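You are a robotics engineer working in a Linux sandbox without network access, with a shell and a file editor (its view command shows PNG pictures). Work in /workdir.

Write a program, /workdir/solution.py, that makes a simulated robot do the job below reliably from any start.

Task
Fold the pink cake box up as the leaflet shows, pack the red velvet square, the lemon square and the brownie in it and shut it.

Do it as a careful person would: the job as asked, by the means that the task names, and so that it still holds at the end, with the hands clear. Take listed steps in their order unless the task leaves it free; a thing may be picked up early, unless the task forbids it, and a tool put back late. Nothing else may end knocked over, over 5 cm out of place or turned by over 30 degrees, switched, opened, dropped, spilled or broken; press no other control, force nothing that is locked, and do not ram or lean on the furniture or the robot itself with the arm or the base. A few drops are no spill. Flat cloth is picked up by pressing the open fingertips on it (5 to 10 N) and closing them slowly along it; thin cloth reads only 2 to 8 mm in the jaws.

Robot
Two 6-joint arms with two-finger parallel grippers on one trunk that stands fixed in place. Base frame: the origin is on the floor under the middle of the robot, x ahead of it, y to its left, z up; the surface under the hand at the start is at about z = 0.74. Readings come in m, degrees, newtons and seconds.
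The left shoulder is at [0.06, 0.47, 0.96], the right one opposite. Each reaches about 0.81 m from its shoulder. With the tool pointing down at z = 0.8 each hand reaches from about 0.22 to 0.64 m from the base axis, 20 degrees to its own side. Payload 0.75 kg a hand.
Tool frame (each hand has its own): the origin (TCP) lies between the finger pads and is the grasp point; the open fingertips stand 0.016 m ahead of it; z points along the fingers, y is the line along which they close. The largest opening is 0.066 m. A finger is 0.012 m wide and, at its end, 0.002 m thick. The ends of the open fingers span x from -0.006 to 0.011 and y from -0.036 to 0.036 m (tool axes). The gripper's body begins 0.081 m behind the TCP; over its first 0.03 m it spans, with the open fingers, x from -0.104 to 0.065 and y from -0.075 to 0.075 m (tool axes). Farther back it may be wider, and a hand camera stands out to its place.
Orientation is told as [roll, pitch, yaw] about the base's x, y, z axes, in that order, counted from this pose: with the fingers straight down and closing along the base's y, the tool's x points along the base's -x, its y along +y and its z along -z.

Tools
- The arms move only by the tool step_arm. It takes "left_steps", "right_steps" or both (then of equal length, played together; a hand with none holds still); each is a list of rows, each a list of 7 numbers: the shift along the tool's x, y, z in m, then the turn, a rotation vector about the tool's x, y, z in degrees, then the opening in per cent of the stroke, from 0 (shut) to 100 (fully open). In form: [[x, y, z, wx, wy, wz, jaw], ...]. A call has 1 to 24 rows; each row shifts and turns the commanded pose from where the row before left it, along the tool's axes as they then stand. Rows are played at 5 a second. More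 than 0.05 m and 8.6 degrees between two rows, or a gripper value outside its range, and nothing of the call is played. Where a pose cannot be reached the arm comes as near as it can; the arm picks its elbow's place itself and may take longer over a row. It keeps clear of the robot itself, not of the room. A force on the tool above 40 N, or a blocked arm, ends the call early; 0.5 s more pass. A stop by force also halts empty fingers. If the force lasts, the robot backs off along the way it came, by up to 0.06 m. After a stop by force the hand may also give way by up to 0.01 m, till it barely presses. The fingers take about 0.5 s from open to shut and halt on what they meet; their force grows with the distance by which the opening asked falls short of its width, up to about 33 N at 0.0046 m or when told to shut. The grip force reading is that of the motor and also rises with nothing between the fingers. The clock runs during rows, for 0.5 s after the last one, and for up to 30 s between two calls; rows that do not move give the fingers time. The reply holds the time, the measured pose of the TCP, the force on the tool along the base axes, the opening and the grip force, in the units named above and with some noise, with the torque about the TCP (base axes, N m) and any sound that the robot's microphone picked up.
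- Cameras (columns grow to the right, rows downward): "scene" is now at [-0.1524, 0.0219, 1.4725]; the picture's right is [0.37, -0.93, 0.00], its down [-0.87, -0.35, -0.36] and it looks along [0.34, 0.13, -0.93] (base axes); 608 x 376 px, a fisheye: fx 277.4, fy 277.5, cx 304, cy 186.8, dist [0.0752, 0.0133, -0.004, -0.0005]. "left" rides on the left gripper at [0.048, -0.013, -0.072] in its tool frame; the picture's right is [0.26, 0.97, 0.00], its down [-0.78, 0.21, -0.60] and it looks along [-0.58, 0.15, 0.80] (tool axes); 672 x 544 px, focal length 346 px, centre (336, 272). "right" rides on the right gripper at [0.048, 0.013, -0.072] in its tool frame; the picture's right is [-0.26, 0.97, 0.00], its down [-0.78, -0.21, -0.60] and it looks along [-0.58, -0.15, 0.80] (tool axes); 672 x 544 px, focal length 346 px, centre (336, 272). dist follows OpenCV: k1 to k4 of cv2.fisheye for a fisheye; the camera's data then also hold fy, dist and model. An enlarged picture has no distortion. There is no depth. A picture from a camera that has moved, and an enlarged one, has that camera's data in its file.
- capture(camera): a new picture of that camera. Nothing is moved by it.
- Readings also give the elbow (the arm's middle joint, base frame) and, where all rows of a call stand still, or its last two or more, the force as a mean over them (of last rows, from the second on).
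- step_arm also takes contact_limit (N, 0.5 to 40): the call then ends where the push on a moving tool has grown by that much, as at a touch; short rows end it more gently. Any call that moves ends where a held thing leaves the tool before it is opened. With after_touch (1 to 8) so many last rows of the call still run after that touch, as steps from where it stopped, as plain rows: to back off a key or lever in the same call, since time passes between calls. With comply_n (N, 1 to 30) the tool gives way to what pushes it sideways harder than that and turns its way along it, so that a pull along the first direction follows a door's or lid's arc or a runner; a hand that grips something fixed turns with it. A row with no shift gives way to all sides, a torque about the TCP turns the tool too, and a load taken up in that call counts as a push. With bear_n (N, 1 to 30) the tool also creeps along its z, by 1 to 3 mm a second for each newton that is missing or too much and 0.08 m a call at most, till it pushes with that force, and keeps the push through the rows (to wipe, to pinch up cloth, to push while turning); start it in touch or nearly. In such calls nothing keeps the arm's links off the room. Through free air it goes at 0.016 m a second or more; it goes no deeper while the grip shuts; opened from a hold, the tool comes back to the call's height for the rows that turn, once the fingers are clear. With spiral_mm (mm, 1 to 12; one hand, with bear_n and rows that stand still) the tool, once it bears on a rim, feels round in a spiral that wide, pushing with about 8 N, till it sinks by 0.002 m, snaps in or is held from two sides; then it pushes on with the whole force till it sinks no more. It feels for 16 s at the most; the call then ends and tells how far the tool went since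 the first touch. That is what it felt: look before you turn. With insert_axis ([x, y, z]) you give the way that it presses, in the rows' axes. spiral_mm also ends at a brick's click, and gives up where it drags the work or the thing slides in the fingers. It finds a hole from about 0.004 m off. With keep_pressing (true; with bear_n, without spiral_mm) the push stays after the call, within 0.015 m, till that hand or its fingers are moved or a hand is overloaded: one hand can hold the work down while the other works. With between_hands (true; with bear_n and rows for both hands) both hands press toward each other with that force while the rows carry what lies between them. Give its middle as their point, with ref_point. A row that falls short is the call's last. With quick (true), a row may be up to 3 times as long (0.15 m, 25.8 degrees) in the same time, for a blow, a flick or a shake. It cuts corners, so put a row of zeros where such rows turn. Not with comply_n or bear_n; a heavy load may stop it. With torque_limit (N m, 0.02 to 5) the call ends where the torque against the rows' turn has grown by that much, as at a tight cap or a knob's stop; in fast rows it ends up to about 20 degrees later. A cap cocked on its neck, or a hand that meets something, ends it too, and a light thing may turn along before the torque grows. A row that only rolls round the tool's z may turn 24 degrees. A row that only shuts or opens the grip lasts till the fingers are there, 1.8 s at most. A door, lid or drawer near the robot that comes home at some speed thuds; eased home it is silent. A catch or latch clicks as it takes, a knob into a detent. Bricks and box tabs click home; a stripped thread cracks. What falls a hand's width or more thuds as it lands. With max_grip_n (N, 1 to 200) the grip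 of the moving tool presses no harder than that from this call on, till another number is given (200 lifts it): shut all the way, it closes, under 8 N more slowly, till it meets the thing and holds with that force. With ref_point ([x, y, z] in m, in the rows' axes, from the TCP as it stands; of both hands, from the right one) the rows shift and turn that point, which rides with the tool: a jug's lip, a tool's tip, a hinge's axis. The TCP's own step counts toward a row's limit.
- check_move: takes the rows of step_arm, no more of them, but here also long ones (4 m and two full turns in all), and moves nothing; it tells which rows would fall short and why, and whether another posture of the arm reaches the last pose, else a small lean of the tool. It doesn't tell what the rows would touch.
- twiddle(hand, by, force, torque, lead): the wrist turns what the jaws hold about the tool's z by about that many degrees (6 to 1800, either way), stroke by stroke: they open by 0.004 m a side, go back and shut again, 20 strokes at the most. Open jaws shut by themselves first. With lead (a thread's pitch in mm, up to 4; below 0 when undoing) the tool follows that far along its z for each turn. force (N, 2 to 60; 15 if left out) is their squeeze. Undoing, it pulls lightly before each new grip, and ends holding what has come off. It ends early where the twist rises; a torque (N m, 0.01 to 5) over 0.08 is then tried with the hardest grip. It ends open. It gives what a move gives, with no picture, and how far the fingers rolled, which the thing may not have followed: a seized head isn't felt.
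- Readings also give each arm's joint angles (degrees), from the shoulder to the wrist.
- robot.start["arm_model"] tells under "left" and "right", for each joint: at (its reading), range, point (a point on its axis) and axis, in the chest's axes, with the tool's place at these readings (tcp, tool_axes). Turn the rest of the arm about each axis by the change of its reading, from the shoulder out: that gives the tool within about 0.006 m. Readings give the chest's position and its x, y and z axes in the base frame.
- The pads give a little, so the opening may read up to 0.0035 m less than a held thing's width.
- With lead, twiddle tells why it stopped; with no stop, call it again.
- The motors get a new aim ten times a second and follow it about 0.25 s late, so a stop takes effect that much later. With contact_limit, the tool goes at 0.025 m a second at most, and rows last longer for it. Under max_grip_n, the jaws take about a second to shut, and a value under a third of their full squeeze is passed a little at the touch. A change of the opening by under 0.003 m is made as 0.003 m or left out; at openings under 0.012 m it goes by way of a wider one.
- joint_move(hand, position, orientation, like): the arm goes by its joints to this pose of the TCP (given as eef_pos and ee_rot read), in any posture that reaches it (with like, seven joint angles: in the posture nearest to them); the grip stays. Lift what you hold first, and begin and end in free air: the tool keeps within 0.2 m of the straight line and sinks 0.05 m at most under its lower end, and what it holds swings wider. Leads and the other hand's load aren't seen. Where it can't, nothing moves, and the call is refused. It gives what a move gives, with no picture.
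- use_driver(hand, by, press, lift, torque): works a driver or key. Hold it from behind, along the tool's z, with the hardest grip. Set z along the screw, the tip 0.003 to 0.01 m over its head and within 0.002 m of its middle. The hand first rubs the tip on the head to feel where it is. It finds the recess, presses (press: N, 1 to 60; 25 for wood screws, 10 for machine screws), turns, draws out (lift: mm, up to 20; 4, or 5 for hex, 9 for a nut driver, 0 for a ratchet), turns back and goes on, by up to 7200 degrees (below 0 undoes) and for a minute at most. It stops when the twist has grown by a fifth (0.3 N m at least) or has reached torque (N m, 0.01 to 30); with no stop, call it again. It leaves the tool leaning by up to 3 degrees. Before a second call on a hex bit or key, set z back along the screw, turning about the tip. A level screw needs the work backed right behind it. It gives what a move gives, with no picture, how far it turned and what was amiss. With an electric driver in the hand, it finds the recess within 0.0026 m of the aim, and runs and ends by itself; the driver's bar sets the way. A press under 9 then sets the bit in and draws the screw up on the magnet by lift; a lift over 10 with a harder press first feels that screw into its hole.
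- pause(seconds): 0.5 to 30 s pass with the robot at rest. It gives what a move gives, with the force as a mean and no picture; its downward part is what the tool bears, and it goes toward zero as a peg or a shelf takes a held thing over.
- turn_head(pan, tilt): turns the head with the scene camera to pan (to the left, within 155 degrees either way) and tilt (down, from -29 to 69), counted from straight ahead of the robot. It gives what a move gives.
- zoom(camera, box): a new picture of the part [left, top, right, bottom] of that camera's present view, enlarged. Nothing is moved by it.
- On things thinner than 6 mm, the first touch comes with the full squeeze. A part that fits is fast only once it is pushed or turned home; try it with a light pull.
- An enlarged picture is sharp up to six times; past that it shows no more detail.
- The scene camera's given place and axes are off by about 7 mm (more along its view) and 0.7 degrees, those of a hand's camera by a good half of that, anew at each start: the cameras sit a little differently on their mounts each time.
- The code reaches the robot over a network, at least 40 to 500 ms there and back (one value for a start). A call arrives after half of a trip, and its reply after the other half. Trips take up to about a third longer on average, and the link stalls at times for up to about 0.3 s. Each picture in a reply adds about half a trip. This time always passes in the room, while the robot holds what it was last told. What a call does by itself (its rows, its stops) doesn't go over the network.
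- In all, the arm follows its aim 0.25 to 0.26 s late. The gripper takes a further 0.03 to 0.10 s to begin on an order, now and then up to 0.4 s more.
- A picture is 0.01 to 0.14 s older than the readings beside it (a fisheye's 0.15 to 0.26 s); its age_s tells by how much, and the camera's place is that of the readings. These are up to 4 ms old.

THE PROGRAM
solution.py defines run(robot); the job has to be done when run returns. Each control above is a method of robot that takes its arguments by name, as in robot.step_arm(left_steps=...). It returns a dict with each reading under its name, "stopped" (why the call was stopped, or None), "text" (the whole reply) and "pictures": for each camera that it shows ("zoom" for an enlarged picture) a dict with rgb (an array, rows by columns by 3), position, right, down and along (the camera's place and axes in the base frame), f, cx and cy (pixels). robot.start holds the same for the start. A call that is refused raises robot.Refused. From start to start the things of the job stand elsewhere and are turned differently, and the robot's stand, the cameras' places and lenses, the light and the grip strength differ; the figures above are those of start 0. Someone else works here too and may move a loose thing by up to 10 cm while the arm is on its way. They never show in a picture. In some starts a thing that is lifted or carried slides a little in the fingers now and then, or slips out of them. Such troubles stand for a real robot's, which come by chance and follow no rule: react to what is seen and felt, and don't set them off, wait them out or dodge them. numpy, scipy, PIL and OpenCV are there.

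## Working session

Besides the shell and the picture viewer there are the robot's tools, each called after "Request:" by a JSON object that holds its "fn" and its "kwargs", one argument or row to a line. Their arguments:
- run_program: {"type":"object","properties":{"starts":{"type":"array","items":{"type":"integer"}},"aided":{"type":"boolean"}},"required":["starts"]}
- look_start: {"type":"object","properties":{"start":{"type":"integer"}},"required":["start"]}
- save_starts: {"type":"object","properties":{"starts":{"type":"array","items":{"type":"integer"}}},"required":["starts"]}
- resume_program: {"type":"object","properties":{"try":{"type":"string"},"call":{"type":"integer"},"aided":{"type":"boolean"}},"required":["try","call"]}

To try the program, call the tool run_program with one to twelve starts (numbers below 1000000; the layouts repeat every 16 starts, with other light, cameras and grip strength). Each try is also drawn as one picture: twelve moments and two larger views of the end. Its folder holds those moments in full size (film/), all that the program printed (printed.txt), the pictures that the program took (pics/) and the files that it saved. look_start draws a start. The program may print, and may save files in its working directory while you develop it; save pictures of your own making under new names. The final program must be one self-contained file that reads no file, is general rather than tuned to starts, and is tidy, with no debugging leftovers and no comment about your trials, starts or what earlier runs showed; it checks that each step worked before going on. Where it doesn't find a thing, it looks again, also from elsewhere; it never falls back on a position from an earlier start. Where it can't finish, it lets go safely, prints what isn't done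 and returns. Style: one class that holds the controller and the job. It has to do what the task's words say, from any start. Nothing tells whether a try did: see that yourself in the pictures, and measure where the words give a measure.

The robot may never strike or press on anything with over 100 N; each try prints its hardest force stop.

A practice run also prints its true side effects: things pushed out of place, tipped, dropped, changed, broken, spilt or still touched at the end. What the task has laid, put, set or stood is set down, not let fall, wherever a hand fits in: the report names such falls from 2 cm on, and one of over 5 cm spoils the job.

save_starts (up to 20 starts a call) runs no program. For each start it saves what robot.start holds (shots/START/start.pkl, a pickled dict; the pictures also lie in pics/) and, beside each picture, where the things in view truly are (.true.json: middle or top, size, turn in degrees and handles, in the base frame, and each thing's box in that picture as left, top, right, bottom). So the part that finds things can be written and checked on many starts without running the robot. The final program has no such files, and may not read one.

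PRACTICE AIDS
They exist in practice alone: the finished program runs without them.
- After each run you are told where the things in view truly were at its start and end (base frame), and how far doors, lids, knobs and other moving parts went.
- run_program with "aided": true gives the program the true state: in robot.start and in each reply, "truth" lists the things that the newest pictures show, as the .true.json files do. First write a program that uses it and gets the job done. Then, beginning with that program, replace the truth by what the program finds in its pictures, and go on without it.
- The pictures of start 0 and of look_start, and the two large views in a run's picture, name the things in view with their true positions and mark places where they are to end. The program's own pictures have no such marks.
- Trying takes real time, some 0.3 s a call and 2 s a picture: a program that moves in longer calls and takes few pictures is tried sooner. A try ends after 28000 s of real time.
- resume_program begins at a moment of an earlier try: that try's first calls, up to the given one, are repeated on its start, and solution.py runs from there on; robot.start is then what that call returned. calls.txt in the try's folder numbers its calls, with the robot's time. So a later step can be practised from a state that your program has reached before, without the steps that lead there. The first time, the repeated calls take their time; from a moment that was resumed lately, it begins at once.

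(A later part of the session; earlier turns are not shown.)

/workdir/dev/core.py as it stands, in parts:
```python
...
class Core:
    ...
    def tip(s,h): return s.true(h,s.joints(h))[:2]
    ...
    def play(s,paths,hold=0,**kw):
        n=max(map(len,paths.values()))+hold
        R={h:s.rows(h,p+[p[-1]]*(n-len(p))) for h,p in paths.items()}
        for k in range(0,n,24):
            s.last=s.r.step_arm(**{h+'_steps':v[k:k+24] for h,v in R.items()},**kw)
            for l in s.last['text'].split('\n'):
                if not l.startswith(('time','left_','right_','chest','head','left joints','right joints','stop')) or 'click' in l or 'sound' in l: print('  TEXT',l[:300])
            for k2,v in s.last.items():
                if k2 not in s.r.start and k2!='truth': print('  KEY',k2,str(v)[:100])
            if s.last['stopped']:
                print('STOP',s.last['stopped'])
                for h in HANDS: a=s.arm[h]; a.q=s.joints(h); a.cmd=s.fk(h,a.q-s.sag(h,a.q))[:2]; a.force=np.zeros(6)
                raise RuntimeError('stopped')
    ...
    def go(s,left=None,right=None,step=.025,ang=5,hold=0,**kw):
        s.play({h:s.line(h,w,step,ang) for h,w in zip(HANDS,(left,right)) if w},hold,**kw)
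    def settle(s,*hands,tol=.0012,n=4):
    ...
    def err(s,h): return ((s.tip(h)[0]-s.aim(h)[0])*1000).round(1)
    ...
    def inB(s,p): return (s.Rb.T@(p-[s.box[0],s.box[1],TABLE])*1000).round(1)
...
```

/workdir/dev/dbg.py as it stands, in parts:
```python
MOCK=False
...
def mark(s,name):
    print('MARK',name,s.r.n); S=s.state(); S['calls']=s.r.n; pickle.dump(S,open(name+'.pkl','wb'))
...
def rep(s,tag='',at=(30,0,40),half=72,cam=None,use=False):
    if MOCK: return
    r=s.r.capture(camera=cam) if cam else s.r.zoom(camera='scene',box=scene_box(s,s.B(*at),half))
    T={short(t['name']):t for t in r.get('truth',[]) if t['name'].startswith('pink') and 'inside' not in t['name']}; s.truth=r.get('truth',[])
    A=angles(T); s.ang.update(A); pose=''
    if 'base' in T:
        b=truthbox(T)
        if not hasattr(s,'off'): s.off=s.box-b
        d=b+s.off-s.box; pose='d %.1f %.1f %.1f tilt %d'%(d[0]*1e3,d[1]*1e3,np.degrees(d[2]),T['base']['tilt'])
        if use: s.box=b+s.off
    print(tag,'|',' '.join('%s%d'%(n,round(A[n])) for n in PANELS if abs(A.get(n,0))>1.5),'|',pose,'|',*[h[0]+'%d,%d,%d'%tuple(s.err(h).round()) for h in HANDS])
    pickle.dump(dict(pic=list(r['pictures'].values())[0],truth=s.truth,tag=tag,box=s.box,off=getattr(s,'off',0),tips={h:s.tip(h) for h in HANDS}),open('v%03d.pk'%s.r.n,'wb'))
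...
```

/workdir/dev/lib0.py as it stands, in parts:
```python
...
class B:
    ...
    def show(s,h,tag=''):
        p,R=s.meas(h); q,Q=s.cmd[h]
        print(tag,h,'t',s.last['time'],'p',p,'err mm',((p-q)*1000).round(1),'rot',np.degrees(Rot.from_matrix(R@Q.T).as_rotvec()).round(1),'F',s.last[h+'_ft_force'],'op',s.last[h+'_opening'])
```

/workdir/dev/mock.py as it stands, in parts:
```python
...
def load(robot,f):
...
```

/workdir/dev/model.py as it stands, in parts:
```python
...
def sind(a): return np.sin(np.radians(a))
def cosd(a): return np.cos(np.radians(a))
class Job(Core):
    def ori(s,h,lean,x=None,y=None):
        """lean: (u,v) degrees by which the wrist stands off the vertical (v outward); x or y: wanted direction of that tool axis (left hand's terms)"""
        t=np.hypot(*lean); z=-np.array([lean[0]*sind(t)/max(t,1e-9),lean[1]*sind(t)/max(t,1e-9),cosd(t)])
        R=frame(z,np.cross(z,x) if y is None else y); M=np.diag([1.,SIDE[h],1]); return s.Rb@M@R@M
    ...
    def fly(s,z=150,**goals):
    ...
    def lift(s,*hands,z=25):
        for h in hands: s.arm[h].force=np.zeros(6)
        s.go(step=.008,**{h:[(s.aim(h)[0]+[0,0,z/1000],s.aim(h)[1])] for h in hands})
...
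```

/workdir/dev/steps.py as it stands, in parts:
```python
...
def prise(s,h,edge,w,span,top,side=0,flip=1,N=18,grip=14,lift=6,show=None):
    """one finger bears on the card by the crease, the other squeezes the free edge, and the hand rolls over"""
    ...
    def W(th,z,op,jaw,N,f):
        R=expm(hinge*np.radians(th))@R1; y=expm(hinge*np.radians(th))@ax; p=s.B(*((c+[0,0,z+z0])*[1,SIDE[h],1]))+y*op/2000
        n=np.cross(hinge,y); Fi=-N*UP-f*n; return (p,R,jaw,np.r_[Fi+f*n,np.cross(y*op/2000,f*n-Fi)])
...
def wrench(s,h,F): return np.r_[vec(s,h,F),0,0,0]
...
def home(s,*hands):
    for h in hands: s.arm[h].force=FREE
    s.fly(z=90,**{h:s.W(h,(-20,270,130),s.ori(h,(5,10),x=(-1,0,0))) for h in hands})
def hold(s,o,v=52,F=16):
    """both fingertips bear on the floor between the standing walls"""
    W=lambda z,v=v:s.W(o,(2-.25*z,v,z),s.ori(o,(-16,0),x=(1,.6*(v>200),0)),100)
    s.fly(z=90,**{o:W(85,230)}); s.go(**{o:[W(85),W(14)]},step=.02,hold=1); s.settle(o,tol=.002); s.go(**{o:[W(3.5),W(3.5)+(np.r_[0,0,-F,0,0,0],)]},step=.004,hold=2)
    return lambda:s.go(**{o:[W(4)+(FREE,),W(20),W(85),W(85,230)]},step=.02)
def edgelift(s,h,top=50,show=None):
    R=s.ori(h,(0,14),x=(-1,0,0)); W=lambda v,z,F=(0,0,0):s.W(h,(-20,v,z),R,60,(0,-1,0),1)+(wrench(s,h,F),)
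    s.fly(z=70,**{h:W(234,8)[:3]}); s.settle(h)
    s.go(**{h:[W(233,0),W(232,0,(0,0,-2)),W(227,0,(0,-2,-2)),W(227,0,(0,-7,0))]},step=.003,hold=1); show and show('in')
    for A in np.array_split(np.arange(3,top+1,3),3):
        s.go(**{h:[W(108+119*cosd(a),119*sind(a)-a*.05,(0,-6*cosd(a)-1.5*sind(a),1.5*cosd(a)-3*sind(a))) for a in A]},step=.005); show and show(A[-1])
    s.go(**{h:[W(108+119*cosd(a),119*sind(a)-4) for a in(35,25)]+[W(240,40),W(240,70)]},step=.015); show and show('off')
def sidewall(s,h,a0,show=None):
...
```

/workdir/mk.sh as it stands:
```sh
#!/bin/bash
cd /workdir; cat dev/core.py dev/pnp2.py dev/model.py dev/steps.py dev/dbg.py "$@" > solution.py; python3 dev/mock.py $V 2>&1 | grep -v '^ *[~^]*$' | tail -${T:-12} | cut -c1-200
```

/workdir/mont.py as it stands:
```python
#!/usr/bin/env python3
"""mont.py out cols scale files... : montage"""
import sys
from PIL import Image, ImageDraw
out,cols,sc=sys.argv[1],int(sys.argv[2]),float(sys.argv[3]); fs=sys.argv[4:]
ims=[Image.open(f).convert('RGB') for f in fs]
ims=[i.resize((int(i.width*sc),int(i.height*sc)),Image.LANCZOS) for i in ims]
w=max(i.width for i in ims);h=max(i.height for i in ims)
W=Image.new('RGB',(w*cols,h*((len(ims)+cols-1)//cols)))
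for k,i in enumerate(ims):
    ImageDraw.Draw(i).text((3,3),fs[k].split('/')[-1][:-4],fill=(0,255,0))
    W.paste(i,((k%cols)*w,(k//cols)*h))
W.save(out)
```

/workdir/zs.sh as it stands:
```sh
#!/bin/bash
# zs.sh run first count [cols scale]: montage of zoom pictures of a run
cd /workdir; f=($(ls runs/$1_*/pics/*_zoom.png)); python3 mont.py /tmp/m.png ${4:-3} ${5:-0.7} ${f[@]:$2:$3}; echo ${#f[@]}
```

View /workdir/runs/034_start7/film.png

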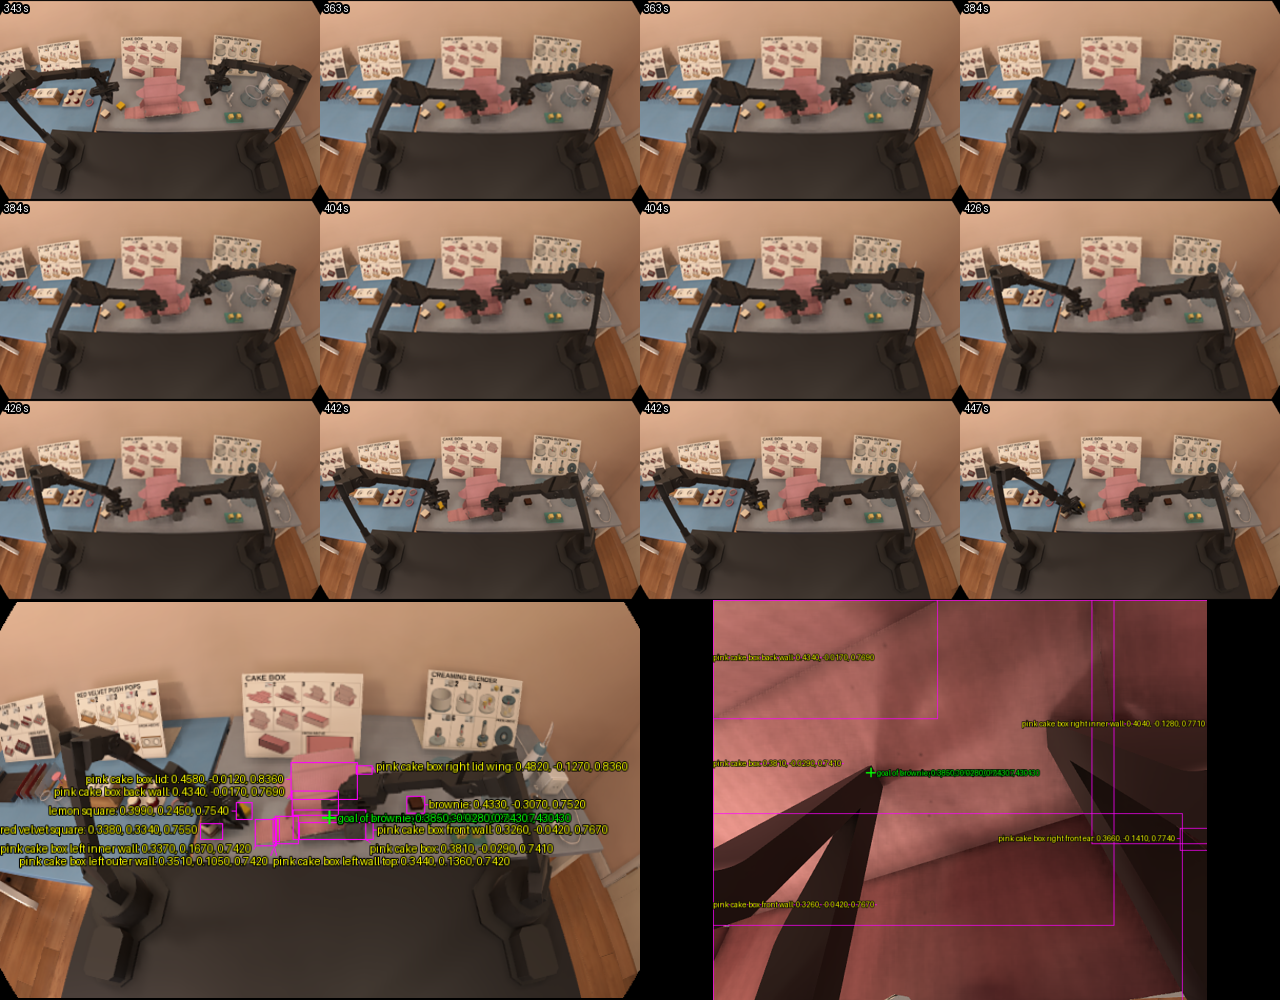

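```bash
cd /workdir
python3 - <<'E'
p='dev/core.py'; t=open(p).read()
a=t.index("            for l in s.last['text']"); b=t.index("            if s.last['stopped']:")
t=t[:a]+"            if s.last.get('heard'): print('  HEARD',s.last['heard'])\n"+t[b:]
open(p,'w').write(t)
E
cat >> dev/steps.py <<'E'
def seat(s,h,F=14):
    R=s.ori(h,(0,10),x=(-1,0,0)); W=lambda z,F=0:s.W(h,(0,104,z),R,0)+(np.r_[0,0,-F,0,0,0],)
    s.fly(z=90,**{h:W(75)[:3]}); s.settle(h); s.go(**{h:[W(64),W(60,F)]},step=.002,hold=3); s.go(**{h:[W(62),W(90)]},step=.01)
def pushwall(s,h,front,to=93,show=None):
    g=-1 if front else 1; a0=s.ang['front' if front else 'back']; R=s.ori(h,(0,22),x=(-1,0,0))
    def G(a,gap=0,F=0):
        n=np.array([-g*sind(a),0,cosd(a)]); return s.W(h,np.array([g*(44+45*cosd(a)),65,1.4+45*sind(a)])-n*(1.4+gap),R,0,n*[1,1,0])+(wrench(s,h,n*F),)
    s.fly(z=90,**{h:G(a0,24)[:3]}); s.go(**{h:[G(a0,0),G(a0+10,0,3),G(to,0,6)]},step=.004,hold=2); show('pushed')
    s.go(**{h:[G(80,0),G(a0,24)]},step=.005); show('off'); s.lift(h,z=50)
E
cat > dev/e22.py <<'E'
def run(robot):
    s=load(robot,'033_start7/c.pkl'); sh=lambda t:rep(s,t,at=(0,0,40),half=65); h,o='left','right'
    seat(s,o); rep(s,'seat',use=True)
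    off=hold(s,o,v=45); edgelift(s,h); sh('lift'); mark(s,'a')
    sidewall(s,h,18 if MOCK else s.ang['Louter']); sh('side'); seat(s,h); sh('seat'); mark(s,'b')
    pushwall(s,h,True,show=sh)
    off(); home(s,*HANDS); rep(s,h,use=True); mark(s,'c')
E
./mk.sh dev/e22.py
```

```text
mock ok 35 calls
CLEAR hands 6 mm @ go:96 < sidewall:353 < run:440
CLEAR left body-flap 4 mm @ go:96 < sidewall:353 < run:440
CLEAR hands 6 mm @ go:96 < sidewall:354 < run:440
CLEAR hands 6 mm @ go:96 < sidewall:355 < run:440
CLEAR hands 8 mm @ go:96 < lift:258 < sidewall:355
CLEAR hands 3 mm @ go:96 < <lambda>:337 < run:442
```

Request:
{"fn": "resume_program", "kwargs": {
  "try": "033_start7",
  "call": 254,
  "aided": true
}}

```text
start 7: the program crashed; ended at 458 s after 24 calls; force stops 1, the hardest at 49 N; side effects: cake box is still touched; cake box right inner is still touched; picture: runs/035_start7/film.png
truly, at the start (base frame, m): pink cake box middle [0.347, -0.011, 0.741], turned -82.0 degrees; red velvet square middle [0.338, 0.334, 0.755], turned 145.0 degrees; pink cake box inside top [0.351, -0.011, 0.743], turned -82.0 degrees; lemon square middle [0.418, 0.264, 0.754], turned 124.0 degrees; brownie middle [0.433, -0.307, 0.752], turned -84.0 degrees; pink cake box front wall middle [0.275, -0.021, 0.741], turned to -0.0 degrees (shut 90.0, open 0.0); pink cake box right front ear middle [0.294, -0.144, 0.741], turned to -0.0 degrees (shut 90.0, open 0.0); pink cake box right outer wall middle [0.367, -0.147, 0.741], turned to -0.0 degrees (shut 90.0, open 0.0); pink cake box right wall top middle [0.371, -0.179, 0.741], turned to -0.0 degrees (shut 90.0, open 0.0); pink cake box back wall middle [0.42, -0.001, 0.741], turned to -0.0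 degrees (shut 90.0, open 0.0); pink cake box right back ear middle [0.436, -0.124, 0.741], turned to 0.0 degrees (shut 90.0, open 0.0); pink cake box left front ear middle [0.259, 0.101, 0.741], turned to -0.0 degrees (shut 90.0, open 0.0); pink cake box right inner wall middle [0.376, -0.211, 0.741], turned to 0.0 degrees (shut 90.0, open 0.0); pink cake box left outer wall middle [0.328, 0.125, 0.741], turned to -0.0 degrees (shut 90.0, open 0.0); pink cake box left back ear middle [0.401, 0.121, 0.741], turned to 0.0 degrees (shut 90.0, open 0.0); pink cake box lid middle [0.491, 0.009, 0.741], turned to -0.0 degrees (shut 90.0, open 0.0)
truly, at the end (base frame, m): pink cake box middle [0.379, -0.019, 0.741], turned -81.0 degrees; red velvet square middle [0.338, 0.334, 0.755], turned 145.0 degrees; pink cake box inside top [0.383, -0.019, 0.743], turned -81.0 degrees; lemon square middle [0.399, 0.245, 0.754], turned 142.0 degrees; brownie middle [0.433, -0.307, 0.752], turned -84.0 degrees; pink cake box left inner wall middle [0.347, 0.179, 0.745], turned to 2.3 degrees (shut 90.0, open 0.0); pink cake box right inner wall middle [0.395, -0.119, 0.773], turned to 107.1 degrees (shut 90.0, open 0.0); pink cake box right outer wall middle [0.396, -0.126, 0.771], turned to 89.4 degrees (shut 90.0, open 0.0); pink cake box front wall middle [0.323, -0.028, 0.767], turned to 63.5 degrees (shut 90.0, open 0.0); pink cake box right front ear middle [0.357, -0.129, 0.774], turned to 89.1 degrees (shut 90.0, open 0.0); pink cake box back wall middle [0.432, -0.01, 0.769], turned to 69.5 degrees (shut 90.0, open 0.0); pink cake box right wall top middle [0.396, -0.123, 0.801], turned to 71.9 degrees (shut 90.0, open 0.0); pink cake box left wall top middle [0.352, 0.149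, 0.742], turned to 3.1 degrees (shut 90.0, open 0.0); pink cake box left outer wall middle [0.357, 0.117, 0.742], turned to 0.0 degrees (shut 90.0, open 0.0); pink cake box lid middle [0.456, -0.007, 0.836], turned to 0.8 degrees (shut 90.0, open 0.0); pink cake box right lid wing middle [0.474, -0.123, 0.836], turned to 3.0 degrees (shut 90.0, open 0.0)
truly, parts that move: pink cake box front wall turns from 90 (shut) to 0 (open) degrees: -0 at the start, -0 to 63.5 on the way, 63.5 at the end; pink cake box right front ear turns from 90 (shut) to 0 (open) degrees: -0 at the start, -0 to 89.1 on the way, 89.1 at the end; pink cake box right outer wall turns from 90 (shut) to 0 (open) degrees: -0 at the start, -0 to 89.5 on the way, 89.4 at the end; pink cake box right wall top turns from 90 (shut) to 0 (open) degrees: -0 at the start, -0 to 71.9 on the way, 71.9 at the end; pink cake box back wall turns from 90 (shut) to 0 (open) degrees: -0 at the start, -0 to 69.5 on the way, 69.5 at the end; pink cake box right back ear turns from 90 (shut) to 0 (open) degrees: 0 at the start, 0 to 89.1 on the way, 89.1 at the end; pink cake box left front ear turns from 90 (shut) to 0 (open) degrees: -0 at the start, -0 to 64.8 on the way, 64.8 at the end; pink cake box right inner wall turns from 90 (shut) to 0 (open) degrees: 0 at the start, 0 to 108.8 on the way, 107.1 at the end
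seat | front63 back70 Rfear89 Rbear89 Rwing3 Router90 Rtop70 Rinner109 | d 0.1 -0.2 -0.0 tilt 0 | l-3,1,3 r1,-1,1
lift | front63 back70 Ltop3 Linner2 Rfear89 Rbear89 Router90 Rtop72 Rinner107 | d -1.2 -7.8 2.2 tilt 0 | l2,1,0 r-1,1,1
MARK a 277
STOP stopped in row 15 (left hand): the force on the tool passed its limit at 49 N (the readings are from after the stop); the commanded pose is now the measured one
Traceback (most recent call last):
  File "solution.py", line 440, in run
    sidewall(s,h,18 if MOCK else s.ang['Louter']); sh('side'); seat(s,h); sh('seat'); mark(s,'b')
    ~~~~~~~~^^^^^^^^^^^^^^^^^^^^^^^^^^^^^^^^^^^^^
  File "solution.py", line 351, in sidewall
    s.fly(z=70,**{h:G(a0,0,14,68)[:3]}); s.settle(h); s.go(**{h:[G(a0,0,12,44),G(a0,0,1,44)]},step=.008); show and show('under')
    ~~~~~^^^^^^^^^^^^^^^^^^^^^^^^^^^^^^
  File "solution.py", line 243, in fly
    s.play(paths,1)
    ~~~~~~^^^^^^^^^
  File "solution.py", line 92, in play
    raise RuntimeError('stopped')
RuntimeError: stopped
```

```bash
cd /workdir; ls runs/035_start7/pics runs/035_start7/film; ./zs.sh 035 0 2 2 1
```

```text
runs/035_start7/film:
00_413s.png
01_413s.png
02_422s.png
03_422s.png
04_422s.png
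05_422s.png
06_447s.png
07_447s.png
08_447s.png
09_447s.png
10_458s.png
11_458s.png

runs/035_start7/pics:
305_zoom.json
305_zoom.png
311_scene.json
311_scene.png
312_zoom.json
312_zoom.png
329_zoom.json
329_zoom.png
3
```

View /tmp/m.png

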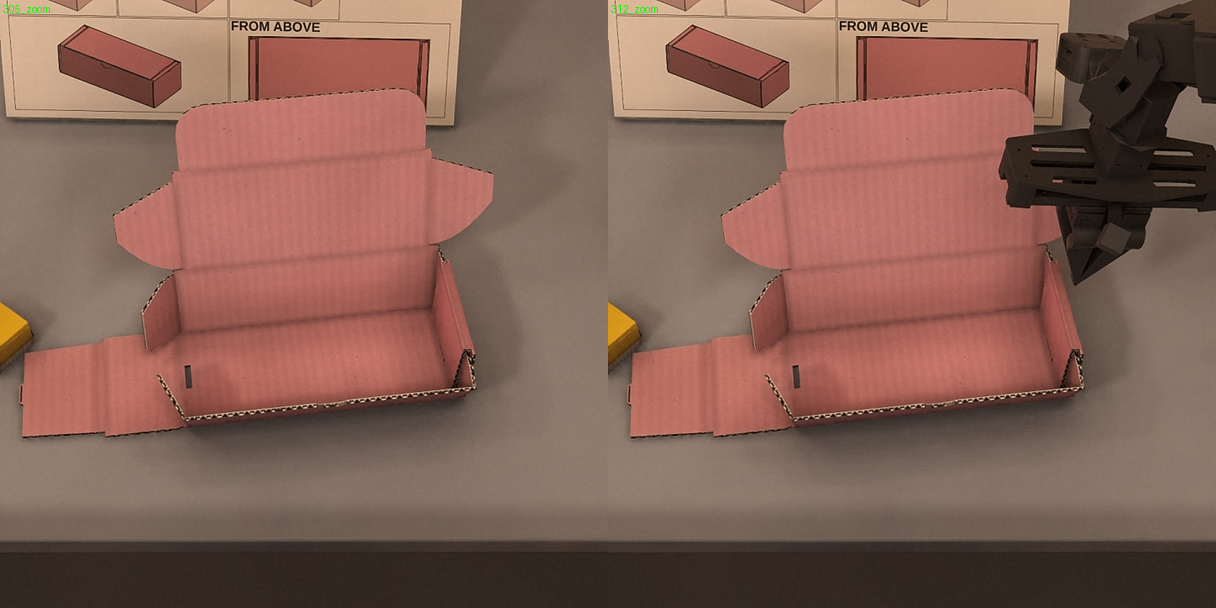

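```bash
cd /workdir; python3 - <<'E'
p='dev/steps.py'; t=open(p).read()
t=t.replace("def hold(s,o,v=52,F=16):","def hold(s,o,v=52,F=16,jaw=100):").replace("x=(1,.6*(v>200),0)),100)","x=(1,.6*(v>200),0)),jaw)")
t=t.replace("R=s.ori(h,(0,10),x=(-1,0,0)); W=lambda z,F=0:s.W(h,(0,104,z),R,0)","R=s.ori(h,(-10,0),x=(0,1,0)); W=lambda z,F=0:s.W(h,(0,101,z),R,0)")
open(p,'w').write(t)
E
sed -i 's/hold(s,o,v=45)/hold(s,o,v=54,jaw=40)/; s/sh(.lift.); mark/sh("lift"); assert MOCK or s.ang["Louter"]>8; mark/' dev/e22.py; ./mk.sh dev/e22.py
```

```text
mock ok 34 calls
CLEAR left body-flap 4 mm @ go:96 < sidewall:353 < run:440
CLEAR hands 14 mm @ go:96 < sidewall:353 < run:440
CLEAR hands 1 mm @ fly:243 < seat:358 < run:440
CLEAR hands 1 mm @ go:96 < seat:358 < run:440
CLEAR hands 1 mm @ fly:243 < pushwall:363 < run:441
CLEAR hands 11 mm @ go:96 < <lambda>:337 < run:442
```

```bash
cd /workdir; cat > dev/e22.py <<'E'
def run(robot):
    s=load(robot,'033_start7/c.pkl'); sh=lambda t:rep(s,t,at=(0,0,40),half=65); h,o='left','right'
    seat(s,o); rep(s,'seat',use=True); home(s,o)
    off=hold(s,o,v=54,jaw=40); edgelift(s,h); sh('lift'); assert MOCK or s.ang["Louter"]>8; mark(s,'a')
    sidewall(s,h,18 if MOCK else s.ang['Louter']); sh('side'); 
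    pushwall(s,h,True,show=sh);  mark(s,'b')
    off(); home(s,o); seat(s,h); sh('seat'); home(s,h); rep(s,h,use=True); mark(s,'c')
E
./mk.sh dev/e22.py
```

```text
mock ok 36 calls
CLEAR left body-flap 4 mm @ go:96 < sidewall:353 < run:440
CLEAR hands 14 mm @ go:96 < sidewall:353 < run:440
CLEAR hands 11 mm @ go:96 < <lambda>:337 < run:442
```

Request:
{"fn": "resume_program", "kwargs": {
  "try": "033_start7",
  "call": 254,
  "aided": true
}}

```text
start 7: the program crashed; ended at 456 s after 22 calls; force stops 0; side effects: cake box is still touched; picture: runs/036_start7/film.png
truly, at the start (base frame, m): pink cake box middle [0.347, -0.011, 0.741], turned -82.0 degrees; red velvet square middle [0.338, 0.334, 0.755], turned 145.0 degrees; pink cake box inside top [0.351, -0.011, 0.743], turned -82.0 degrees; lemon square middle [0.418, 0.264, 0.754], turned 124.0 degrees; brownie middle [0.433, -0.307, 0.752], turned -84.0 degrees; pink cake box front wall middle [0.275, -0.021, 0.741], turned to -0.0 degrees (shut 90.0, open 0.0); pink cake box right front ear middle [0.294, -0.144, 0.741], turned to -0.0 degrees (shut 90.0, open 0.0); pink cake box right outer wall middle [0.367, -0.147, 0.741], turned to -0.0 degrees (shut 90.0, open 0.0); pink cake box right wall top middle [0.371, -0.179, 0.741], turned to -0.0 degrees (shut 90.0, open 0.0); pink cake box back wall middle [0.42, -0.001, 0.741], turned to -0.0 degrees (shut 90.0, open 0.0); pink cake box right back ear middle [0.436, -0.124, 0.741], turned to 0.0 degrees (shut 90.0, open 0.0); pink cake box left front ear middle [0.259, 0.101, 0.741], turned to -0.0 degrees (shut 90.0, open 0.0); pink cake box right inner wall middle [0.376, -0.211, 0.741], turned to 0.0 degrees (shut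 90.0, open 0.0); pink cake box left outer wall middle [0.328, 0.125, 0.741], turned to -0.0 degrees (shut 90.0, open 0.0); pink cake box left back ear middle [0.401, 0.121, 0.741], turned to 0.0 degrees (shut 90.0, open 0.0); pink cake box lid middle [0.491, 0.009, 0.741], turned to -0.0 degrees (shut 90.0, open 0.0)
truly, at the end (base frame, m): pink cake box middle [0.38, -0.011, 0.741], turned -83.0 degrees; red velvet square middle [0.338, 0.334, 0.755], turned 145.0 degrees; pink cake box inside top [0.384, -0.011, 0.743], turned -83.0 degrees; lemon square middle [0.399, 0.245, 0.754], turned 142.0 degrees; brownie middle [0.433, -0.307, 0.752], turned -84.0 degrees; pink cake box right inner wall middle [0.392, -0.112, 0.771], turned to 87.9 degrees (shut 90.0, open 0.0); pink cake box right outer wall middle [0.393, -0.119, 0.771], turned to 89.1 degrees (shut 90.0, open 0.0); pink cake box right front ear middle [0.354, -0.121, 0.774], turned to 88.9 degrees (shut 90.0, open 0.0); pink cake box right wall top middle [0.393, -0.116, 0.799], turned to 91.4 degrees (shut 90.0, open 0.0); pink cake box front wall middle [0.323, -0.018, 0.767], turned to 63.4 degrees (shut 90.0, open 0.0); pink cake box back wall middle [0.434, -0.005, 0.769], turned to 69.5 degrees (shut 90.0, open 0.0); pink cake box left inner wall middle [0.355, 0.188, 0.747], turned to 11.8 degrees (shut 90.0, open 0.0); pink cake box left wall top middle [0.359, 0.157, 0.742], turned to -1.2 degrees (shut 90.0, open 0.0); pink cake box right lid wing middle [0.471, -0.119, 0.836], turned to 3.0 degrees (shut 90.0, open 0.0); pink cake box left outer wall middle [0.363, 0.125, 0.742], turned to 0.4 degrees (shut 90.0, open 0.0); pink cake box lid middle [0.458, -0.002, 0.836], turned to 1.1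 degrees (shut 90.0, open 0.0)
truly, parts that move: pink cake box front wall turns from 90 (shut) to 0 (open) degrees: -0 at the start, -0 to 63.4 on the way, 63.4 at the end; pink cake box right front ear turns from 90 (shut) to 0 (open) degrees: -0 at the start, -0 to 89.1 on the way, 88.9 at the end; pink cake box right outer wall turns from 90 (shut) to 0 (open) degrees: -0 at the start, -0 to 89.5 on the way, 89.1 at the end; pink cake box right wall top turns from 90 (shut) to 0 (open) degrees: -0 at the start, -0 to 91.5 on the way, 91.4 at the end; pink cake box back wall turns from 90 (shut) to 0 (open) degrees: -0 at the start, -0 to 69.5 on the way, 69.5 at the end; pink cake box right back ear turns from 90 (shut) to 0 (open) degrees: 0 at the start, 0 to 89.1 on the way, 88.9 at the end; pink cake box left front ear turns from 90 (shut) to 0 (open) degrees: -0 at the start, -0 to 64.8 on the way, 64.8 at the end; pink cake box right inner wall turns from 90 (shut) to 0 (open) degrees: 0 at the start, 0 to 108.8 on the way, 87.9 at the end
  HEARD click
seat | front63 back70 Rfear89 Rbear89 Rwing3 Router89 Rtop92 Rinner88 | d -0.2 -0.6 0.0 tilt 0 | l-3,2,3 r0,1,3
lift | front63 back70 Linner12 Rfear89 Rbear89 Rwing3 Router89 Rtop91 Rinner88 | d 0.5 0.3 -0.2 tilt 0 | l-1,0,1 r-1,2,1
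Traceback (most recent call last):
  File "solution.py", line 439, in run
    off=hold(s,o,v=54,jaw=40); edgelift(s,h); sh('lift'); assert MOCK or s.ang["Louter"]>8; mark(s,'a')
                                                                 ^^^^^^^^^^^^^^^^^^^^^^^^^
AssertionError
```

```bash
cd /workdir
cat >> dev/steps.py <<'E'
def scoop(s,h,top=80,show=None):
    W=lambda v,z,l=46,F=(0,0,0):s.W(h,(-8,v,z),s.ori(h,(6,l),x=(-1,0,0)),60,(0,0,-1))+(wrench(s,h,F),)
    s.fly(z=70,**{h:W(240,7)[:3]}); s.settle(h)
    s.go(**{h:[W(239,0),W(237,0,F=(0,0,-3)),W(216,0,F=(0,-1,-3)),W(212,6,F=(0,-1,1))]},step=.003); show and show('under')
    for A in np.array_split(np.arange(8,top+1,6),2):
        s.go(**{h:[W(108+102*cosd(a),102*sind(a),np.interp(a,[30,80],[46,34]),(0,-2*sind(a),2*cosd(a))) for a in A]},step=.006,hold=1); show and show(A[-1])
    s.go(**{h:[W(108+102*cosd(a),102*sind(a),38) for a in(60,45,30)]+[W(250,70,38)]},step=.015); show and show('off')
E
cat > dev/e23.py <<'E'
def run(robot):
    s=load(robot,'033_start7/c.pkl'); sh=lambda t:rep(s,t,at=(0,60,40),half=65); h,o='left','right'
    seat(s,o); rep(s,'seat',use=True); home(s,o)
    prise(s,h,(-22,227.6),(0,1),57,32,flip=1); sh('prise'); mark(s,'p')
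    off=hold(s,o,v=54,jaw=40); scoop(s,h,show=sh); assert MOCK or s.ang["Louter"]>15; mark(s,'a')
    sidewall(s,h,35 if MOCK else s.ang['Louter']); sh('side'); 
    pushwall(s,h,True,show=sh);  mark(s,'b')
    off(); home(s,o); seat(s,h); sh('seat'); home(s,h); rep(s,h,use=True); mark(s,'c')
E
./mk.sh dev/e23.py
```

```text
mock ok 40 calls
CLEAR left body-Lwing 0 mm @ go:96 < prise:281 < run:446
CLEAR left body-Lwing 1 mm @ go:96 < prise:282 < run:446
CLEAR left body-flap 4 mm @ go:96 < sidewall:353 < run:448
CLEAR hands 14 mm @ go:96 < sidewall:353 < run:448
CLEAR hands 11 mm @ go:96 < <lambda>:337 < run:450
```

```bash
cd /workdir; sed -i 's/57,32,flip=1)/57,32,side=-16,flip=1)/' dev/e23.py; ./mk.sh dev/e23.py
```

```text
mock ok 40 calls
CLEAR left body-flap 4 mm @ go:96 < sidewall:353 < run:448
CLEAR hands 14 mm @ go:96 < sidewall:353 < run:448
CLEAR hands 11 mm @ go:96 < <lambda>:337 < run:450
```

Request:
{"fn": "resume_program", "kwargs": {
  "try": "033_start7",
  "call": 254,
  "aided": true
}}

```text
start 7: the program crashed; ended at 470 s after 29 calls; force stops 1, the hardest at 45 N; side effects: cake box is still touched; velvet square is still touched; picture: runs/037_start7/film.png
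truly, at the start (base frame, m): pink cake box middle [0.347, -0.011, 0.741], turned -82.0 degrees; red velvet square middle [0.338, 0.334, 0.755], turned 145.0 degrees; pink cake box inside top [0.351, -0.011, 0.743], turned -82.0 degrees; lemon square middle [0.418, 0.264, 0.754], turned 124.0 degrees; brownie middle [0.433, -0.307, 0.752], turned -84.0 degrees; pink cake box front wall middle [0.275, -0.021, 0.741], turned to -0.0 degrees (shut 90.0, open 0.0); pink cake box right front ear middle [0.294, -0.144, 0.741], turned to -0.0 degrees (shut 90.0, open 0.0); pink cake box right outer wall middle [0.367, -0.147, 0.741], turned to -0.0 degrees (shut 90.0, open 0.0); pink cake box right wall top middle [0.371, -0.179, 0.741], turned to -0.0 degrees (shut 90.0, open 0.0); pink cake box back wall middle [0.42, -0.001, 0.741], turned to -0.0 degrees (shut 90.0, open 0.0); pink cake box right back ear middle [0.436, -0.124, 0.741], turned to 0.0 degrees (shut 90.0, open 0.0); pink cake box left front ear middle [0.259, 0.101, 0.741], turned to -0.0 degrees (shut 90.0, open 0.0); pink cake box right inner wall middle [0.376, -0.211, 0.741], turned to 0.0 degrees (shut 90.0, open 0.0); pink cake box left outer wall middle [0.328, 0.125, 0.741], turned to -0.0 degrees (shut 90.0, open 0.0); pink cake box left back ear middle [0.401, 0.121, 0.741], turned to 0.0 degrees (shut 90.0, open 0.0); pink cake box lid middle [0.491, 0.009, 0.741], turned to -0.0 degrees (shut 90.0, open 0.0)
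truly, at the end (base frame, m): pink cake box middle [0.385, -0.02, 0.741], turned -81.0 degrees; red velvet square middle [0.339, 0.332, 0.753], turned 145.0 degrees; pink cake box inside top [0.389, -0.019, 0.743], turned -81.0 degrees; lemon square middle [0.399, 0.245, 0.754], turned 142.0 degrees; brownie middle [0.433, -0.307, 0.752], turned -84.0 degrees; pink cake box left inner wall middle [0.355, 0.179, 0.745], turned to 8.0 degrees (shut 90.0, open 0.0); pink cake box right inner wall middle [0.4, -0.12, 0.771], turned to 88.3 degrees (shut 90.0, open 0.0); pink cake box right outer wall middle [0.402, -0.127, 0.771], turned to 89.1 degrees (shut 90.0, open 0.0); pink cake box right front ear middle [0.362, -0.129, 0.774], turned to 88.9 degrees (shut 90.0, open 0.0); pink cake box right wall top middle [0.401, -0.124, 0.799], turned to 91.0 degrees (shut 90.0, open 0.0); pink cake box front wall middle [0.329, -0.028, 0.767], turned to 63.5 degrees (shut 90.0, open 0.0); pink cake box right back ear middle [0.436, -0.118, 0.774], turned to 88.9 degrees (shut 90.0, open 0.0); pink cake box left wall top middle [0.359, 0.148, 0.742], turned to -1.4 degrees (shut 90.0, open 0.0); pink cake box back wall middle [0.439, -0.011, 0.769], turned to 69.5 degrees (shut 90.0, open 0.0); pink cake box left outer wall middle [0.364, 0.116, 0.742], turned to 0.2 degrees (shut 90.0, open 0.0); pink cake box lid middle [0.463, -0.008, 0.836], turned to 1.0 degrees (shut 90.0, open 0.0)
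truly, parts that move: pink cake box front wall turns from 90 (shut) to 0 (open) degrees: -0 at the start, -0 to 63.5 on the way, 63.5 at the end; pink cake box right front ear turns from 90 (shut) to 0 (open) degrees: -0 at the start, -0 to 89.9 on the way, 88.9 at the end; pink cake box right outer wall turns from 90 (shut) to 0 (open) degrees: -0 at the start, -0 to 90.4 on the way, 89.1 at the end; pink cake box right wall top turns from 90 (shut) to 0 (open) degrees: -0 at the start, -0 to 91 on the way, 91 at the end; pink cake box back wall turns from 90 (shut) to 0 (open) degrees: -0 at the start, -0 to 69.5 on the way, 69.5 at the end; pink cake box right back ear turns from 90 (shut) to 0 (open) degrees: 0 at the start, 0 to 89.9 on the way, 88.9 at the end; pink cake box left front ear turns from 90 (shut) to 0 (open) degrees: -0 at the start, -0 to 64.8 on the way, 64.5 at the end; pink cake box right inner wall turns from 90 (shut) to 0 (open) degrees: 0 at the start, 0 to 108.8 on the way, 88.3 at the end
  HEARD click
seat | front63 back70 Rfear89 Rbear89 Rwing3 Router89 Rtop91 Rinner88 | d -0.2 -0.6 -0.1 tilt 0 | l-3,2,3 r-2,-3,-4
prise | front63 back69 Lfear64 Lbear47 Lwing16 Linner8 Rfear89 Rwing3 Router89 Rtop91 Rinner88 | d 5.3 -8.2 1.6 tilt 0 | l-1,1,-1 r-2,0,4
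MARK p 274
STOP stopped in row 9 (left hand): the force on the tool passed its limit at 45 N (the readings are from after the stop); the commanded pose is now the measured one
Traceback (most recent call last):
  File "solution.py", line 447, in run
    off=hold(s,o,v=54,jaw=40); scoop(s,h,show=sh); assert MOCK or s.ang["Louter"]>15; mark(s,'a')
                               ~~~~~^^^^^^^^^^^^^
  File "solution.py", line 368, in scoop
    s.go(**{h:[W(239,0),W(237,0,F=(0,0,-3)),W(216,0,F=(0,-1,-3)),W(212,6,F=(0,-1,1))]},step=.003); show and show('under')
    ~~~~^^^^^^^^^^^^^^^^^^^^^^^^^^^^^^^^^^^^^^^^^^^^^^^^^^^^^^^^^^^^^^^^^^^^^^^^^^^^^^^^^^^^^^^^^
  File "solution.py", line 96, in go
    s.play({h:s.line(h,w,step,ang) for h,w in zip(HANDS,(left,right)) if w},hold,**kw)
    ~~~~~~^^^^^^^^^^^^^^^^^^^^^^^^^^^^^^^^^^^^^^^^^^^^^^^^^^^^^^^^^^^^^^^^^^^^^^^^^^^^
  File "solution.py", line 92, in play
    raise RuntimeError('stopped')
RuntimeError: stopped
```

```bash
cd /workdir; python3 - <<'E'
p='dev/steps.py'; t=open(p).read()
t=t.replace("W=lambda v,z,l=46,F=(0,0,0):s.W(h,(-8,v,z),s.ori(h,(6,l),x=(-1,0,0)),60,","W=lambda v,z,l=38,F=(0,0,0):s.W(h,(-8,v,z),s.ori(h,(6,l),x=(-1,0,0)),100,").replace("np.interp(a,[30,80],[46,34])","np.interp(a,[0,30,80],[38,44,34])")
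open(p,'w').write(t)
E
cat > dev/e23.py <<'E'
def run(robot):
    s=load(robot,'037_start7/p.pkl'); sh=lambda t:rep(s,t,at=(0,60,40),half=65); h,o='left','right'
    rep(s,'go',use=True)
    off=hold(s,o,v=54,jaw=40); scoop(s,h,show=sh); assert MOCK or s.ang["Louter"]>15; mark(s,'a')
    sidewall(s,h,35 if MOCK else s.ang['Louter']); sh('side'); 
    pushwall(s,h,True,show=sh);  mark(s,'b')
    off(); home(s,o); seat(s,h); sh('seat'); home(s,h); rep(s,h,use=True); mark(s,'c')
E
./mk.sh dev/e23.py
```

```text
mock ok 31 calls
CLEAR left body-flap 4 mm @ go:96 < sidewall:353 < run:447
CLEAR hands 14 mm @ go:96 < sidewall:353 < run:447
CLEAR hands 11 mm @ go:96 < <lambda>:337 < run:449
```

Request:
{"fn": "resume_program", "kwargs": {
  "try": "037_start7",
  "call": 274,
  "aided": true
}}

```text
start 7: the program crashed; ended at 470 s after 11 calls; force stops 1, the hardest at 40 N; side effects: cake box is still touched; picture: runs/038_start7/film.png
truly, at the start (base frame, m): pink cake box middle [0.347, -0.011, 0.741], turned -82.0 degrees; red velvet square middle [0.338, 0.334, 0.755], turned 145.0 degrees; pink cake box inside top [0.351, -0.011, 0.743], turned -82.0 degrees; lemon square middle [0.418, 0.264, 0.754], turned 124.0 degrees; brownie middle [0.433, -0.307, 0.752], turned -84.0 degrees; pink cake box front wall middle [0.275, -0.021, 0.741], turned to -0.0 degrees (shut 90.0, open 0.0); pink cake box right front ear middle [0.294, -0.144, 0.741], turned to -0.0 degrees (shut 90.0, open 0.0); pink cake box right outer wall middle [0.367, -0.147, 0.741], turned to -0.0 degrees (shut 90.0, open 0.0); pink cake box right wall top middle [0.371, -0.179, 0.741], turned to -0.0 degrees (shut 90.0, open 0.0); pink cake box back wall middle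 [0.42, -0.001, 0.741], turned to -0.0 degrees (shut 90.0, open 0.0); pink cake box right back ear middle [0.436, -0.124, 0.741], turned to 0.0 degrees (shut 90.0, open 0.0); pink cake box left front ear middle [0.259, 0.101, 0.741], turned to -0.0 degrees (shut 90.0, open 0.0); pink cake box right inner wall middle [0.376, -0.211, 0.741], turned to 0.0 degrees (shut 90.0, open 0.0); pink cake box left outer wall middle [0.328, 0.125, 0.741], turned to -0.0 degrees (shut 90.0, open 0.0); pink cake box left back ear middle [0.401, 0.121, 0.741], turned to 0.0 degrees (shut 90.0, open 0.0); pink cake box lid middle [0.491, 0.009, 0.741], turned to -0.0 degrees (shut 90.0, open 0.0)
truly, at the end (base frame, m): pink cake box middle [0.385, -0.02, 0.741], turned -81.0 degrees; red velvet square middle [0.338, 0.334, 0.755], turned 145.0 degrees; pink cake box inside top [0.389, -0.019, 0.743], turned -81.0 degrees; lemon square middle [0.399, 0.245, 0.754], turned 142.0 degrees; brownie middle [0.433, -0.307, 0.752], turned -84.0 degrees; pink cake box left inner wall middle [0.355, 0.179, 0.745], turned to 8.0 degrees (shut 90.0, open 0.0); pink cake box right inner wall middle [0.4, -0.12, 0.771], turned to 88.3 degrees (shut 90.0, open 0.0); pink cake box right outer wall middle [0.401, -0.127, 0.771], turned to 89.1 degrees (shut 90.0, open 0.0); pink cake box right front ear middle [0.362, -0.13, 0.774], turned to 88.9 degrees (shut 90.0, open 0.0); pink cake box right wall top middle [0.401, -0.124, 0.799], turned to 91.0 degrees (shut 90.0, open 0.0); pink cake box left wall top middle [0.359, 0.148, 0.742], turned to -1.4 degrees (shut 90.0, open 0.0); pink cake box right back ear middle [0.436, -0.118, 0.774], turned to 88.9 degrees (shut 90.0, open 0.0); pink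 cake box front wall middle [0.329, -0.028, 0.767], turned to 63.5 degrees (shut 90.0, open 0.0); pink cake box back wall middle [0.439, -0.011, 0.769], turned to 69.5 degrees (shut 90.0, open 0.0); pink cake box left outer wall middle [0.364, 0.116, 0.742], turned to 0.2 degrees (shut 90.0, open 0.0); pink cake box left back ear middle [0.407, 0.103, 0.772], turned to 47.0 degrees (shut 90.0, open 0.0)
truly, parts that move: pink cake box front wall turns from 90 (shut) to 0 (open) degrees: -0 at the start, -0 to 63.5 on the way, 63.5 at the end; pink cake box right front ear turns from 90 (shut) to 0 (open) degrees: -0 at the start, -0 to 89.9 on the way, 88.9 at the end; pink cake box right outer wall turns from 90 (shut) to 0 (open) degrees: -0 at the start, -0 to 90.4 on the way, 89.1 at the end; pink cake box right wall top turns from 90 (shut) to 0 (open) degrees: -0 at the start, -0 to 91 on the way, 91 at the end; pink cake box back wall turns from 90 (shut) to 0 (open) degrees: -0 at the start, -0 to 69.5 on the way, 69.5 at the end; pink cake box right back ear turns from 90 (shut) to 0 (open) degrees: 0 at the start, 0 to 89.9 on the way, 88.9 at the end; pink cake box left front ear turns from 90 (shut) to 0 (open) degrees: -0 at the start, -0 to 64.8 on the way, 64.5 at the end; pink cake box right inner wall turns from 90 (shut) to 0 (open) degrees: 0 at the start, 0 to 108.8 on the way, 88.3 at the end
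go | front63 back69 Lfear64 Lbear47 Lwing16 Linner8 Rfear89 Rwing3 Router89 Rtop91 Rinner88 | d 5.3 -8.2 1.6 tilt 0 | l-1,1,-1 r-2,0,4
STOP stopped in row 9 (left hand): the force on the tool passed its limit at 40 N (the readings are from after the stop); the commanded pose is now the measured one
Traceback (most recent call last):
  File "solution.py", line 446, in run
    off=hold(s,o,v=54,jaw=40); scoop(s,h,show=sh); assert MOCK or s.ang["Louter"]>15; mark(s,'a')
                               ~~~~~^^^^^^^^^^^^^
  File "solution.py", line 368, in scoop
    s.go(**{h:[W(239,0),W(237,0,F=(0,0,-3)),W(216,0,F=(0,-1,-3)),W(212,6,F=(0,-1,1))]},step=.003); show and show('under')
    ~~~~^^^^^^^^^^^^^^^^^^^^^^^^^^^^^^^^^^^^^^^^^^^^^^^^^^^^^^^^^^^^^^^^^^^^^^^^^^^^^^^^^^^^^^^^^
  File "solution.py", line 96, in go
    s.play({h:s.line(h,w,step,ang) for h,w in zip(HANDS,(left,right)) if w},hold,**kw)
    ~~~~~~^^^^^^^^^^^^^^^^^^^^^^^^^^^^^^^^^^^^^^^^^^^^^^^^^^^^^^^^^^^^^^^^^^^^^^^^^^^^
  File "solution.py", line 92, in play
    raise RuntimeError('stopped')
RuntimeError: stopped
```

```bash
cd /workdir; python3 - <<'E'
from PIL import Image
im=Image.open('runs/038_start7/film.png'); im.crop((0,600,1280,1000)).save('/tmp/m.png')
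p='dev/core.py'; t=open(p).read()
t=t.replace("print('STOP',s.last['stopped'])","print('STOP',s.last['stopped'][:60],'k',k,*[(h,s.inB(s.tip(h)[0]),s.last[h+'_ft_force'],s.last[h+'_opening']) for h in paths])")
open(p,'w').write(t)
E
```

```text
(no output)
```

View /tmp/m.png

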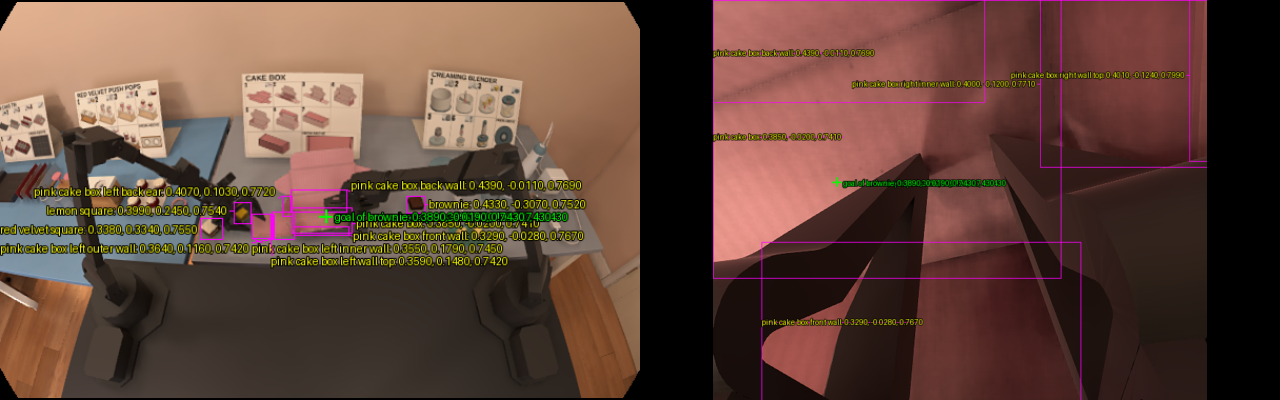

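```bash
cd /workdir; python3 - <<'E'
p='dev/steps.py'; t=open(p).read()
t=t.replace("s.go(**{h:[W(239,0),W(237,0,F=(0,0,-3)),W(216,0,F=(0,-1,-3)),W(212,6,F=(0,-1,1))]},step=.003); show and show('under')",
"s.go(**{h:[W(239,0),W(237,0,F=(0,0,-2))]},step=.003,hold=1); show and show('down'); s.go(**{h:[W(230,0,F=(0,0,-2))]},step=.003,hold=1); show and show('230'); s.go(**{h:[W(224,0,F=(0,-1,-2))]},step=.003,hold=1); show and show('224'); s.go(**{h:[W(222,6,F=(0,-2,1)),W(218,16,F=(0,-2,2))]},step=.003); show and show('under')").replace("np.arange(8,top+1,6)","np.arange(14,top+1,6)").replace("108+102*cosd(a),102*sind(a),np","108+np.interp(a,[10,40],[109,102])*cosd(a),np.interp(a,[10,40],[109,102])*sind(a),np")
open(p,'w').write(t)
p='dev/dbg.py'; t=open(p).read()
t=t.replace("*[h[0]+'%d,%d,%d'%tuple(s.err(h).round()) for h in HANDS])","*[h[0]+'%d,%d,%d'%tuple(s.err(h).round())+' F%d,%d,%d'%tuple(s.last[h+'_ft_force']) for h in HANDS])")
open(p,'w').write(t)
E
./mk.sh dev/e23.py
```

```text
mock ok 34 calls
CLEAR left body-flap 4 mm @ go:96 < sidewall:353 < run:447
CLEAR hands 14 mm @ go:96 < sidewall:353 < run:447
CLEAR hands 11 mm @ go:96 < <lambda>:337 < run:449
```

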